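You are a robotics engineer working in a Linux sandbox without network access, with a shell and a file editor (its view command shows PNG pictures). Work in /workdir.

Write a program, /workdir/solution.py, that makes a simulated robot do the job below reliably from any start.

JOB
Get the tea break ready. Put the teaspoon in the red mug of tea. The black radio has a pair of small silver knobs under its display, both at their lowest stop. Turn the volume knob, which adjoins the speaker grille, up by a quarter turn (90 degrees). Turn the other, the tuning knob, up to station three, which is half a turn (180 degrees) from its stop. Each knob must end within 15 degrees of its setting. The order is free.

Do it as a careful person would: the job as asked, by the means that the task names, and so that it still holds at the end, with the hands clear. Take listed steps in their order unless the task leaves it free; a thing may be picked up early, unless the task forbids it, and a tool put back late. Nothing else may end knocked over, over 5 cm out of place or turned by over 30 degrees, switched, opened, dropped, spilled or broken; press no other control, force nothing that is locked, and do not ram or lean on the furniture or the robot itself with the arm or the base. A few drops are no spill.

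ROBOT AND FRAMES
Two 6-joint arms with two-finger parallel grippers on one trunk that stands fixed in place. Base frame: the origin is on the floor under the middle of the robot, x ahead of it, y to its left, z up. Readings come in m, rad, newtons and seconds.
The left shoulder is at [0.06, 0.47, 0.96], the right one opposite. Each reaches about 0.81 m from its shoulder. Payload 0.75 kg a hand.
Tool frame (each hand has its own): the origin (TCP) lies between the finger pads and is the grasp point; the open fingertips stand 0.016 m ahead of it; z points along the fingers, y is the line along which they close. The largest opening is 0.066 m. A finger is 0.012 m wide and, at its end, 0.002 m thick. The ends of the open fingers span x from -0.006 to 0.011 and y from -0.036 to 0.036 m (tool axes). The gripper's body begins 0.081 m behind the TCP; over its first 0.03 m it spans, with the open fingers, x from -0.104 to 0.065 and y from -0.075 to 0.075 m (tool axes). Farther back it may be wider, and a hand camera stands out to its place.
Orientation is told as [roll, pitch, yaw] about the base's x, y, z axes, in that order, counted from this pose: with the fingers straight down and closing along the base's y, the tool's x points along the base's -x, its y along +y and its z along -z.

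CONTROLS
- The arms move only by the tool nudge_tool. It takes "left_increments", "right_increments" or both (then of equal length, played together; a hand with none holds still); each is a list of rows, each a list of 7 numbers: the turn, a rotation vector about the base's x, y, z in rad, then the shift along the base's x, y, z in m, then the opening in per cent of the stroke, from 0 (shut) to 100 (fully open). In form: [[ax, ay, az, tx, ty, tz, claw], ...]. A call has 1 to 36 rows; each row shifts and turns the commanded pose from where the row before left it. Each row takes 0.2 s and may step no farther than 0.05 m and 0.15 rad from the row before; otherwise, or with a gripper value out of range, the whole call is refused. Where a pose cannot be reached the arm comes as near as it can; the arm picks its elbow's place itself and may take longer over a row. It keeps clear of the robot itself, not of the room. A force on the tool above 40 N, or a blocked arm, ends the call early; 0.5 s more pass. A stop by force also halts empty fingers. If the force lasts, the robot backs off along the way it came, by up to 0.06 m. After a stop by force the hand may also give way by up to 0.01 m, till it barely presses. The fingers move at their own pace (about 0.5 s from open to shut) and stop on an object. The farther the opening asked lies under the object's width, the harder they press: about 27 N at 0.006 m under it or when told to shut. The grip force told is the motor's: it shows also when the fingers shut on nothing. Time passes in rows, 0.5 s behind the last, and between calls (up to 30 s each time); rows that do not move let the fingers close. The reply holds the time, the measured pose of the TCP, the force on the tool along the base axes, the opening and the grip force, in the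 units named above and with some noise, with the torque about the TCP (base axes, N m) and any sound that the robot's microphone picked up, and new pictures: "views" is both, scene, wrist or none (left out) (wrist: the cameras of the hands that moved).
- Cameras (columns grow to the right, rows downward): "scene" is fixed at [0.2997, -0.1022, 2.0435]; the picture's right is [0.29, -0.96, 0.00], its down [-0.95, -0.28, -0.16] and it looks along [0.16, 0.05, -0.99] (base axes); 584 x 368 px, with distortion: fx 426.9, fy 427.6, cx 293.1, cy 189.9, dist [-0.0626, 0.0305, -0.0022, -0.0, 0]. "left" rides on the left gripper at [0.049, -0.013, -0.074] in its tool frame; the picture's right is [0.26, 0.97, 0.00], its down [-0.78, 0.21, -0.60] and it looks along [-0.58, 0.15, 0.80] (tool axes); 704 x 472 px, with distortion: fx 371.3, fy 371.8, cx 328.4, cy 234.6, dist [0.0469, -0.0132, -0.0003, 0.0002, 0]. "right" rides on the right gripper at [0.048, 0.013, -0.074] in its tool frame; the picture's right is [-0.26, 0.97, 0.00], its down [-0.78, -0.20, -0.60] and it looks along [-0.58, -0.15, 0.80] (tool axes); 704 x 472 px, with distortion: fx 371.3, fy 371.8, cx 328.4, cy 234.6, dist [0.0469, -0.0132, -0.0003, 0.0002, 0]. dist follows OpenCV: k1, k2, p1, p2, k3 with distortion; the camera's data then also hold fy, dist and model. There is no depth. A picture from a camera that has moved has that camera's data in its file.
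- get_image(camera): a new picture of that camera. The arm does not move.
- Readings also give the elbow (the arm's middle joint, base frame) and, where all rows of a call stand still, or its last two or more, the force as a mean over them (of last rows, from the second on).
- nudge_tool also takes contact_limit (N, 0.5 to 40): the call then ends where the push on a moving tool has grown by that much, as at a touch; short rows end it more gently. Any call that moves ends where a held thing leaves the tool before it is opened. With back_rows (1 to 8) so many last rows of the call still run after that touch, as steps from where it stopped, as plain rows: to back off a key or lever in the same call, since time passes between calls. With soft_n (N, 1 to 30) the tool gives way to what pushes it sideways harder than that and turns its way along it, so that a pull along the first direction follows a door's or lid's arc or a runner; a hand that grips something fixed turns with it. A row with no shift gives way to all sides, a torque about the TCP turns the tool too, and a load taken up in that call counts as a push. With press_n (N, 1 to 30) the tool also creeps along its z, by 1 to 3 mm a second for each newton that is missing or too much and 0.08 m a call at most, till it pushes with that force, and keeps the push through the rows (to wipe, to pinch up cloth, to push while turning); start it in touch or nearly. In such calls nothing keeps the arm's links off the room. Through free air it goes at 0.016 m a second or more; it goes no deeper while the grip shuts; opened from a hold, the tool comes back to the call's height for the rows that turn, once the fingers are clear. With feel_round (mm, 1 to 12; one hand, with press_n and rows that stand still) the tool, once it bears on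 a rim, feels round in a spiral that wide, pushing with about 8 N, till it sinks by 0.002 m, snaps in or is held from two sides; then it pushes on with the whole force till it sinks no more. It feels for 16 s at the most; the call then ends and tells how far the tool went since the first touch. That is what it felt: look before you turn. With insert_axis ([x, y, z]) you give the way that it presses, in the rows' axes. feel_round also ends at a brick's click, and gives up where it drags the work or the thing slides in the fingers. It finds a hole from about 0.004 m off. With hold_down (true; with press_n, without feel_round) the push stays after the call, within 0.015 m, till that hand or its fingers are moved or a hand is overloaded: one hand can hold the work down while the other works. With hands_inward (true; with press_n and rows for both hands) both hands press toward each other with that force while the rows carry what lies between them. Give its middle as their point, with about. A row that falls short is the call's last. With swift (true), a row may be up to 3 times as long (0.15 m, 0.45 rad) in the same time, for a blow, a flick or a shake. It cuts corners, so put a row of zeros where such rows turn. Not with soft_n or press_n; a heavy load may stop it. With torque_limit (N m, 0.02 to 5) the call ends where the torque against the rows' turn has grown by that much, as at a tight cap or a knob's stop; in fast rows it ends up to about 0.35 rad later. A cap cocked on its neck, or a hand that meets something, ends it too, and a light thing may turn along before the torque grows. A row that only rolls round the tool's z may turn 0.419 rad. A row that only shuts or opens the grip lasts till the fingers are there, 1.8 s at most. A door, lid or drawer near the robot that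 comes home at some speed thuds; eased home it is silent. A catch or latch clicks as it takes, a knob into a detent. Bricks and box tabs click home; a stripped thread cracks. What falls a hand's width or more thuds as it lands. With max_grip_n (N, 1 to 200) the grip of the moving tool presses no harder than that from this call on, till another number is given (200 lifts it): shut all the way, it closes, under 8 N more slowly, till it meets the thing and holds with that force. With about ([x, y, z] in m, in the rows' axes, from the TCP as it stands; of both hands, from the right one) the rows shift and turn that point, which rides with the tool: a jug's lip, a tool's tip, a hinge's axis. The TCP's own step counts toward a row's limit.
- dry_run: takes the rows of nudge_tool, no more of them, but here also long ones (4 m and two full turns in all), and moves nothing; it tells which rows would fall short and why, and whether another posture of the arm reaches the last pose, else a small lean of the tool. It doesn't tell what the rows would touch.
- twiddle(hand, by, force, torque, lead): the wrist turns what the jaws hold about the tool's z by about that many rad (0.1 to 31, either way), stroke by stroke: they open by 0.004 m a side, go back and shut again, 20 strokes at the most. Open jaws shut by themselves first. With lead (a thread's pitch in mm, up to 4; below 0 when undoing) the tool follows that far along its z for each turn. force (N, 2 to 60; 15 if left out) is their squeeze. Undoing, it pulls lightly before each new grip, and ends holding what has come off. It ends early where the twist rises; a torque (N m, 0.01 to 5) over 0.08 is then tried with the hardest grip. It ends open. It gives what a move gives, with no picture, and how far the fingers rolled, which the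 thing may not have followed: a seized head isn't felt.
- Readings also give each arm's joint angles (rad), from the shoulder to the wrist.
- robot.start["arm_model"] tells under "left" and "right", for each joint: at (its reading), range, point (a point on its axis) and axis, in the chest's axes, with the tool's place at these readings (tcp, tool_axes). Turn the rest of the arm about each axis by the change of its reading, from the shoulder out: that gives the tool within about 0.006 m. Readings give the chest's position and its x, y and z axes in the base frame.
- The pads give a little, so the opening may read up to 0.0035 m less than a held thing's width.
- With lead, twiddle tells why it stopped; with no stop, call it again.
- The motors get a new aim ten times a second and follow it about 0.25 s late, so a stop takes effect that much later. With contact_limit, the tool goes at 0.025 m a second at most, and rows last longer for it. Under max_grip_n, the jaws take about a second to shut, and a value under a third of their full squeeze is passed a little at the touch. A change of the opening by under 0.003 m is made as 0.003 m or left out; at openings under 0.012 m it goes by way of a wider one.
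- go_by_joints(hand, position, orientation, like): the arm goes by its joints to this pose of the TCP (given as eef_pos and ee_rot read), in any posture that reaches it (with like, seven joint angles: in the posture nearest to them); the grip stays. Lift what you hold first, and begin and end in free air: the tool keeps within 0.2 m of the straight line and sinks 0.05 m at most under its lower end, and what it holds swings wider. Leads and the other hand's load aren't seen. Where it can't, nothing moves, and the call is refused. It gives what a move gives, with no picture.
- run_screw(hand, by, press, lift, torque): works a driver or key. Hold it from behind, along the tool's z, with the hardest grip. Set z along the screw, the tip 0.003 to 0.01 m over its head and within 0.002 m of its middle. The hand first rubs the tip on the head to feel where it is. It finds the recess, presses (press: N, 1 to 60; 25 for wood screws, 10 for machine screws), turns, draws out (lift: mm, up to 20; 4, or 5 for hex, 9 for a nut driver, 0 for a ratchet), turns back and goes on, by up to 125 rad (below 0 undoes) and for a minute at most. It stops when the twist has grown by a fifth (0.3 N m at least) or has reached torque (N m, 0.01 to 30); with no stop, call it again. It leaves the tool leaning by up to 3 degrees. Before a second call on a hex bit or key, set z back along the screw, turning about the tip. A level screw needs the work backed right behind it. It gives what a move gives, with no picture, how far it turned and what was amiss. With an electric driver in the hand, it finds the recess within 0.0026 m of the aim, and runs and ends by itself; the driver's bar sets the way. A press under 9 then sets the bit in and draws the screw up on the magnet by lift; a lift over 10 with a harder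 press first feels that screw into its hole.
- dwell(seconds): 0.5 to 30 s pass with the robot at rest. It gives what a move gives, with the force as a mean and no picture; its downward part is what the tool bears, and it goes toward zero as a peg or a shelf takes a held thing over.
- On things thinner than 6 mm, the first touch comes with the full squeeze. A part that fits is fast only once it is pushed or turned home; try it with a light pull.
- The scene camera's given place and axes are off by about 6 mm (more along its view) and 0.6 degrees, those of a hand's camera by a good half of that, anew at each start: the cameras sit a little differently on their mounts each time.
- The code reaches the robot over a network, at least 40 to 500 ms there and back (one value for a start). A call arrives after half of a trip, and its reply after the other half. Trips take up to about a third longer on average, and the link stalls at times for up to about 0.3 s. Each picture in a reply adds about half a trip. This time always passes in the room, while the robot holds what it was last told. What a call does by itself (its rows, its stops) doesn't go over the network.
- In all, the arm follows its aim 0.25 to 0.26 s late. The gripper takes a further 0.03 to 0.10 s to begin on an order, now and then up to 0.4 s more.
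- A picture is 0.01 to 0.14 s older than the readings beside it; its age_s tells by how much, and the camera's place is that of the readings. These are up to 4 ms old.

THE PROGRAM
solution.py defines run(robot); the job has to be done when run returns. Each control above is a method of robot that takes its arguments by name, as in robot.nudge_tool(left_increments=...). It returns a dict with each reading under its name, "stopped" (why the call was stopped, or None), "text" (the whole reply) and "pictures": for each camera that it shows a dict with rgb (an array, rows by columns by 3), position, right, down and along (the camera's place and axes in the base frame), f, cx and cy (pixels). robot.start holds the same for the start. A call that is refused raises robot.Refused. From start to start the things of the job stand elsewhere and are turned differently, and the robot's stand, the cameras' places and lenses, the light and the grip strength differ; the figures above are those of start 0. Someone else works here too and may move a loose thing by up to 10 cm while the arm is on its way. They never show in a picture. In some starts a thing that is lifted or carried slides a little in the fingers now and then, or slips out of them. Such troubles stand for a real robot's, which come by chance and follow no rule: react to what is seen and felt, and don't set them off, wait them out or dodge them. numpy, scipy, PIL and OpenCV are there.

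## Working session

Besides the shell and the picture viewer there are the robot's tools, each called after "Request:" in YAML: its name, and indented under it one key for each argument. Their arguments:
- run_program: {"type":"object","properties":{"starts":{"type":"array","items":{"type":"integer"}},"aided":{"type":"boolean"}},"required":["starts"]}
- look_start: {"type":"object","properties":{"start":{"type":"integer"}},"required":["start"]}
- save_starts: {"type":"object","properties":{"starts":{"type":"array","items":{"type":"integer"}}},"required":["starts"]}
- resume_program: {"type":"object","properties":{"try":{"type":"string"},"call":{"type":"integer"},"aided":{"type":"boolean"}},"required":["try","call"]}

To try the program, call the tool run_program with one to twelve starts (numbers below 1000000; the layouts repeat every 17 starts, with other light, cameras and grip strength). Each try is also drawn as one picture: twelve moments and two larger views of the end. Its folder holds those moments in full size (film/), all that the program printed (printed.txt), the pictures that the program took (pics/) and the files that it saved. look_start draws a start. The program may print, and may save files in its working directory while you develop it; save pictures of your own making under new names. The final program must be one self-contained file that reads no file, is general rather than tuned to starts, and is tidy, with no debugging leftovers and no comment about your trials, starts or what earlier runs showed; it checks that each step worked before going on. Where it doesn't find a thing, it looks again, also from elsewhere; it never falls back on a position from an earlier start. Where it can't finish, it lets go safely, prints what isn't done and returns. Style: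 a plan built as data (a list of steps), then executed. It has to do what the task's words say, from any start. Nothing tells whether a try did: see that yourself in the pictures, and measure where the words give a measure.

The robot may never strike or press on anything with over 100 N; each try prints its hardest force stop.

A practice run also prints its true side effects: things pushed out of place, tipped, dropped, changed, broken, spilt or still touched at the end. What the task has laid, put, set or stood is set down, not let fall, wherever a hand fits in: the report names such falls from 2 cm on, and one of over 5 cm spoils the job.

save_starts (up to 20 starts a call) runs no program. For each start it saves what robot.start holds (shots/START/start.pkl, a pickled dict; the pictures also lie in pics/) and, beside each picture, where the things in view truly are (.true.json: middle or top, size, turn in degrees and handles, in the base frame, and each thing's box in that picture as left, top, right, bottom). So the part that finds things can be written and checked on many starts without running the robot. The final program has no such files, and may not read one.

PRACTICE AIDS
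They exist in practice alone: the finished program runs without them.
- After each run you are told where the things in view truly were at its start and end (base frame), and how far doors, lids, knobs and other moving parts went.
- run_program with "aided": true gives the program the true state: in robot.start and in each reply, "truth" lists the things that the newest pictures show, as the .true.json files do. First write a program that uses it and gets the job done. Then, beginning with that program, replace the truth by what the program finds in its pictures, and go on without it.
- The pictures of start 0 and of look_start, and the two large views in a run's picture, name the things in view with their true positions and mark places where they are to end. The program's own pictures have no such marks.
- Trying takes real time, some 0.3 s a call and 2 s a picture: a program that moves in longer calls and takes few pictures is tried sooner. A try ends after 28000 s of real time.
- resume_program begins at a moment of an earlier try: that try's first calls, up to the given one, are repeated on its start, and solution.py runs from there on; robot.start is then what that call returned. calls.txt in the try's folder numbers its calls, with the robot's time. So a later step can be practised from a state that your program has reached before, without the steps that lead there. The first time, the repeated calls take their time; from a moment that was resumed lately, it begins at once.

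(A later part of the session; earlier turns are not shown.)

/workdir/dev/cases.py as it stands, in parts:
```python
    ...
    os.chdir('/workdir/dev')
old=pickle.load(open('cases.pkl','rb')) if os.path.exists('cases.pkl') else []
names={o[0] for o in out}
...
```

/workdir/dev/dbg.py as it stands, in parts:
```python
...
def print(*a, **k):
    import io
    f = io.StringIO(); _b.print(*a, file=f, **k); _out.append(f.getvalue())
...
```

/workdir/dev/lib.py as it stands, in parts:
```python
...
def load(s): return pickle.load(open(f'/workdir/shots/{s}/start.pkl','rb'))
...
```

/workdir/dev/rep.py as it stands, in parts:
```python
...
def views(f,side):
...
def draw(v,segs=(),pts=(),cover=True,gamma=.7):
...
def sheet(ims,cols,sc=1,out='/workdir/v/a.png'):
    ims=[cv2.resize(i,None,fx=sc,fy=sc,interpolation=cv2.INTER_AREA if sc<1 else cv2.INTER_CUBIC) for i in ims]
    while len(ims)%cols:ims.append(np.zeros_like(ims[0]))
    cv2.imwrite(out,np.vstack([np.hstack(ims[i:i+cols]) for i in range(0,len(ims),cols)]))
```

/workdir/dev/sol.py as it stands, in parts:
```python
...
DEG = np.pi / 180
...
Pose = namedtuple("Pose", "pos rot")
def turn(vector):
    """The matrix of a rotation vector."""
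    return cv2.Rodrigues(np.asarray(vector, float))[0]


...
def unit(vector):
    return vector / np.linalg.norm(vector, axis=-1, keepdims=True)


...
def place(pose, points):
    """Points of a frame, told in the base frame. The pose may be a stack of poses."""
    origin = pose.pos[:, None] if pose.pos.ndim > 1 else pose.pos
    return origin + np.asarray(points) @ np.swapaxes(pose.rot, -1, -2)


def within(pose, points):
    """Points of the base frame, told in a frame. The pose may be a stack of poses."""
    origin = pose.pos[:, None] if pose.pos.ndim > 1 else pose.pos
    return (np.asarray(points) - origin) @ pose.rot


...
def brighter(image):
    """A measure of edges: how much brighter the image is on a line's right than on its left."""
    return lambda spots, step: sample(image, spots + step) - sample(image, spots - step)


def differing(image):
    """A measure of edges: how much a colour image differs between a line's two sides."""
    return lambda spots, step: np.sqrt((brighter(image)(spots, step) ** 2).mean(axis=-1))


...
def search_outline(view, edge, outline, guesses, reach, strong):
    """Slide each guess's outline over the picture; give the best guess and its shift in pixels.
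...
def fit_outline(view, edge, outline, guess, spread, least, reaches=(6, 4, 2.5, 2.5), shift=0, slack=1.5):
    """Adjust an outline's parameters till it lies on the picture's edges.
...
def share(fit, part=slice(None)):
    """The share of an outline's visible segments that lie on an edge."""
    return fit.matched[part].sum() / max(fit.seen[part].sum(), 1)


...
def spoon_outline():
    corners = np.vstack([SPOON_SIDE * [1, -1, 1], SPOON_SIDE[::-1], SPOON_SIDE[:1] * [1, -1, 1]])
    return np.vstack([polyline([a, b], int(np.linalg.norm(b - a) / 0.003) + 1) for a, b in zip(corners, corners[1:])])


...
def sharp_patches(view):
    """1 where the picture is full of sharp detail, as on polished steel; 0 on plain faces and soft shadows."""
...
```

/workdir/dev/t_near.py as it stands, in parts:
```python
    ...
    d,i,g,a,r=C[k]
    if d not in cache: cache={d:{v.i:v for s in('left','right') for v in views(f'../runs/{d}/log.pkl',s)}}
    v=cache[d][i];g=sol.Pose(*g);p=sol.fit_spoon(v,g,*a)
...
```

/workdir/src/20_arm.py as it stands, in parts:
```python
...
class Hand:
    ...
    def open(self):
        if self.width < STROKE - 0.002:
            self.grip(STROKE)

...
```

View /workdir/v/a.png

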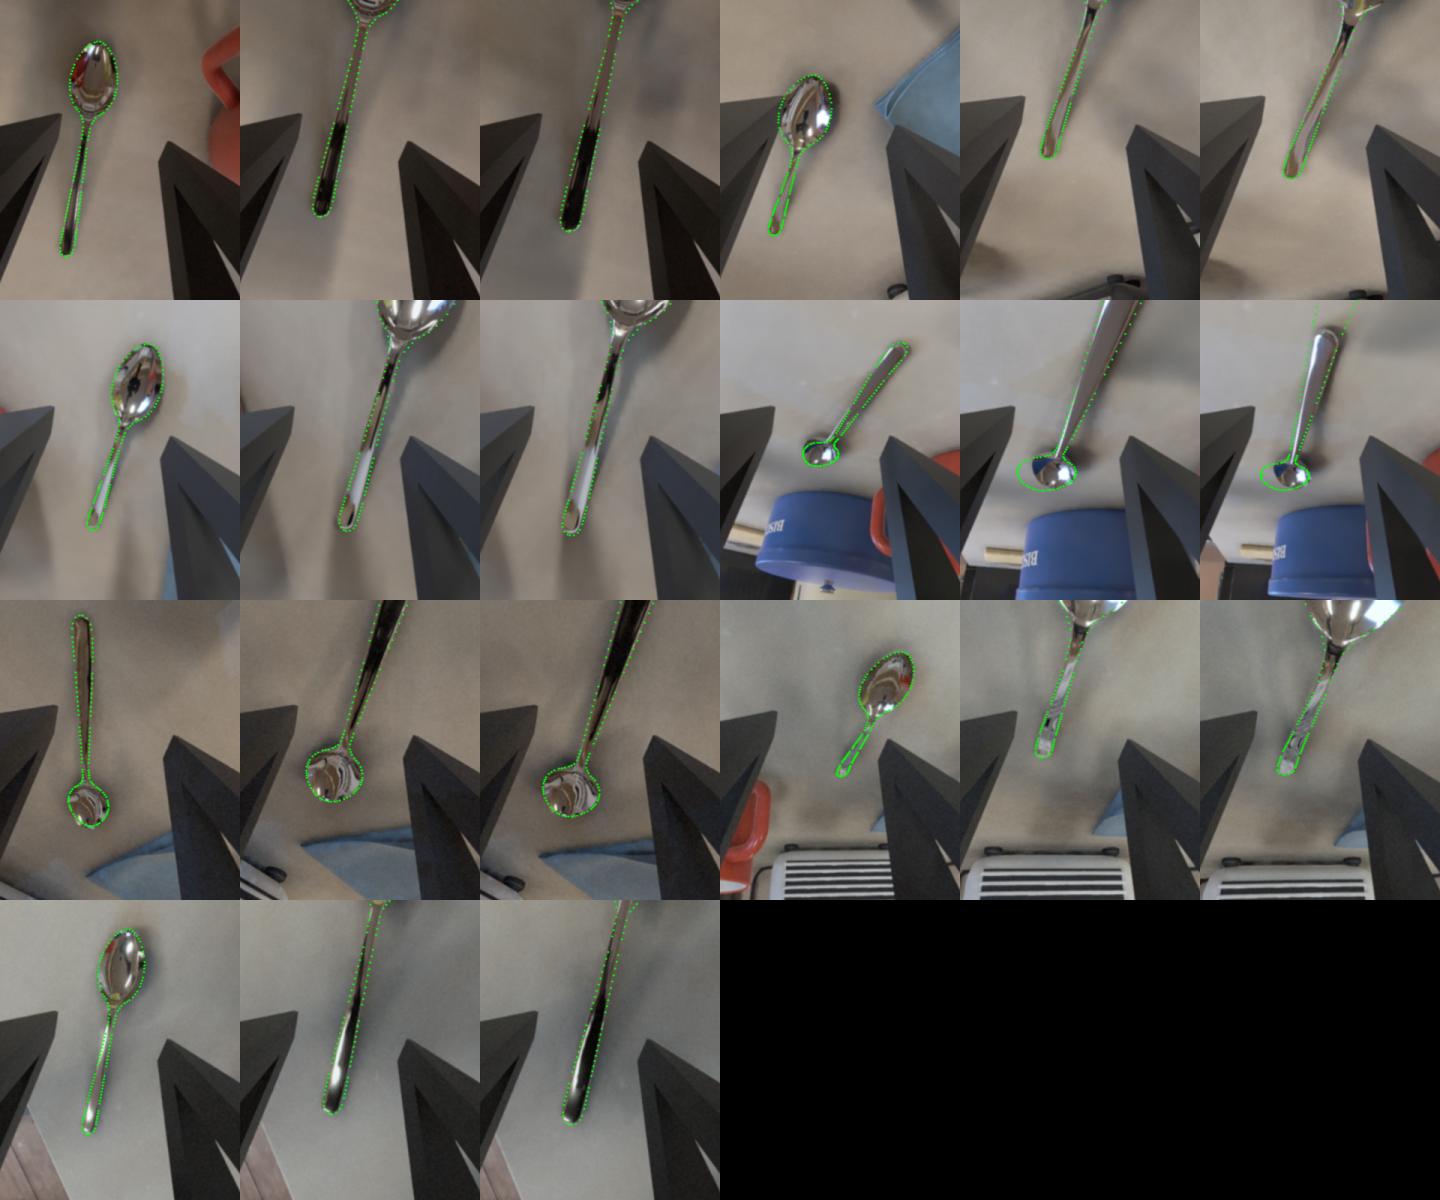

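```bash
cd /workdir/dev && cat > e19.py <<'E'
from rep import *
C=pickle.load(open('cases.pkl','rb'));ims=[];cache={}
for k in (9,10,11,7,13):
    d,i,g,a,r=C[k]
    if d not in cache: cache={d:{v.i:v for s in('left','right') for v in views(f'../runs/{d}/log.pkl',s)}}
    v=cache[d][i];g=sol.Pose(*g)
    im=draw(v,[sol.place(g,sol.spoon_outline())],cover=False,gamma=.8)[:340,220:480]
    s=np.repeat((sol.sharp_patches(v)*255).astype(np.uint8)[...,None],3,2)[:340,220:480]
    ims.append(np.vstack([im,s]))
sheet(ims,5,1.1)
E
python3 e19.py
```

```text
(no output)
```

View /workdir/v/a.png

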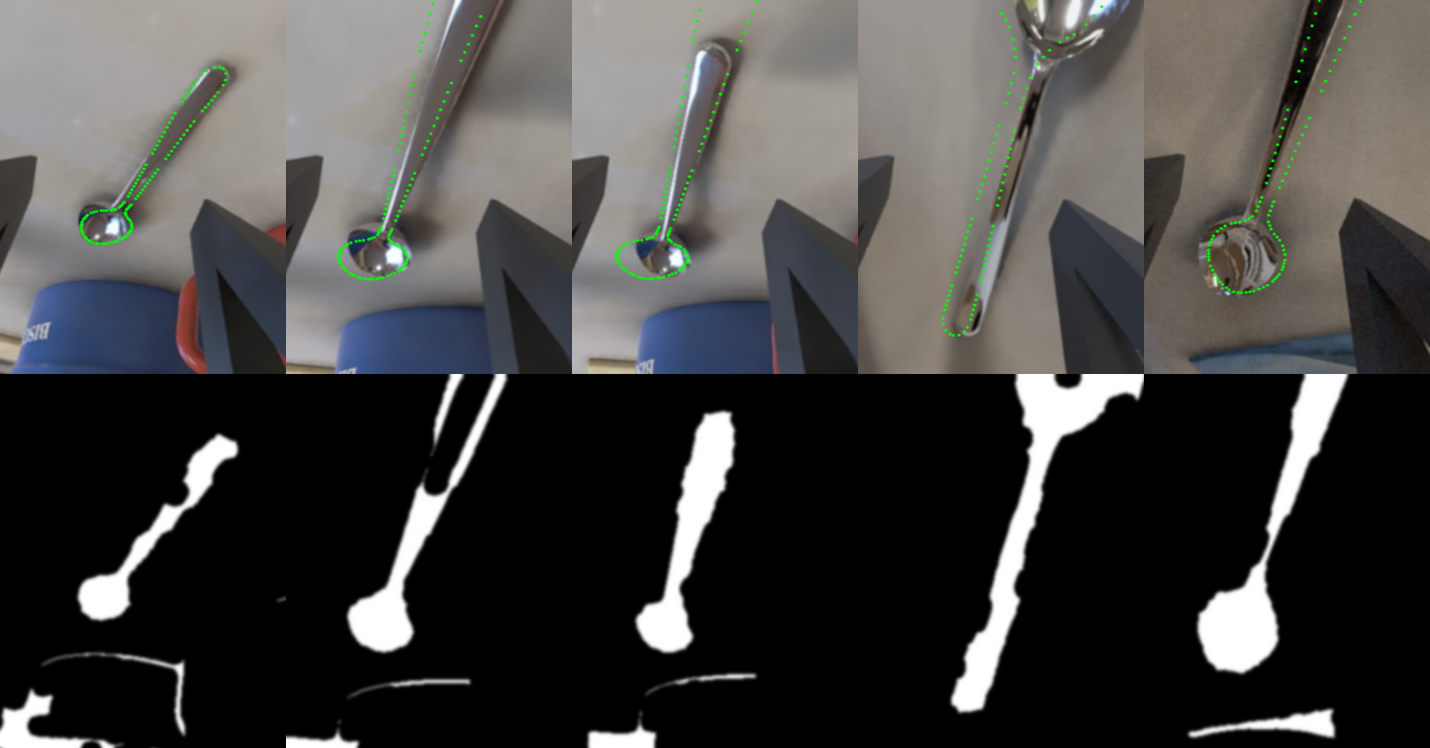

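```bash
cd /workdir/dev && cat > e20.py <<'E'
from rep import *
from sol import *
C=pickle.load(open('cases.pkl','rb'));ims=[];cache={}
BOWL=np.array([.047,0,.0105]);AX=np.array([.023,.0145,.0105])
def outline_from(eye):
    S=spoon_outline().copy();P=S.reshape(-1,3);m=P[:,0]>.026
    e=unit((eye-BOWL)/AX);u=(P[m]-BOWL)/AX;f=np.maximum(u@e,0)[:,None]
    P[m]=BOWL+AX*unit(unit(u)*e[2]-Z*f)*np.linalg.norm(u,axis=1,keepdims=True)
    return S
for k in (9,10,11,7,13,14):
    d,i,g,a,r=C[k]
    if d not in cache: cache={d:{v.i:v for s in('left','right') for v in views(f'../runs/{d}/log.pkl',s)}}
    v=cache[d][i];g=Pose(*g)
    if k==11:g=Pose(*C[10][2])
    S=outline_from(within(g,v.camera.pos))
    po=lambda c:Pose(g.pos+g.rot@c[:3],g.rot@turn(c[3:]))
    edge=brighter(-100*sharp_patches(v))
    _,sh=search_outline(v,edge,lambda p:place(p,S),[g],24,40)
    f=fit_outline(v,edge,lambda c:place(po(c),S),np.zeros(6),np.array([.005,.005,.005,.03,.03,.03]),10,(14,10,7,5),sh,slack=3)
    f2=fit_outline(v,differing(v.rgb),lambda c:place(po(c),S),f.value,np.array([.005,.005,.005,.03,.03,.03]),3,(4,3,2.5),0,slack=1.5)
    print(k,(f.value[:3]*1000),f.value[3:]/DEG,round(share(f),2),'|',(f2.value[:3]*1000),f2.value[3:]/DEG,round(share(f2),2))
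    ims.append(np.vstack([draw(v,[place(po(x.value),S)],cover=False,gamma=.8)[:340,240:470] for x in (f,f2)]))
sheet(ims,6,1.1)
E
python3 e20.py
```

```text
9 [-6.  -1.6  4.3] [ 9.9  0.6 -0.7] 0.69 | [-3.8 -0.5  2.5] [13.7 -0.2 -1.9] 0.64
10 [-5.6  3.6  1.5] [15.1  1.7  0.2] 0.78 | [ 6.9  6.6 -8.3] [16.2 -3.1 -0.5] 0.8
11 [-9.   2.8  5. ] [14.3  2.6 -0.2] 0.71 | [ 3.9  4.6 -4.3] [15.7 -1.5 -0. ] 0.71
7 [ 0.1 -5.4  4.7] [ 0.9 -4.9  0.4] 0.67 | [-0.3 -4.3 -3.5] [ 0.  -1.9 -0.2] 0.62
13 [-2.6 -2.5  1. ] [ 0.9 -4.8 -0.3] 0.8 | [ 7.6 -3.  -8.7] [-1.3 -6.2 -0.8] 0.5
14 [ 4.2 -0.2 -4.4] [ 1.5 -3.1  0.1] 0.88 | [ 17.7   0.6 -17.1] [ 3.3 -6.7  1. ] 0.67
```

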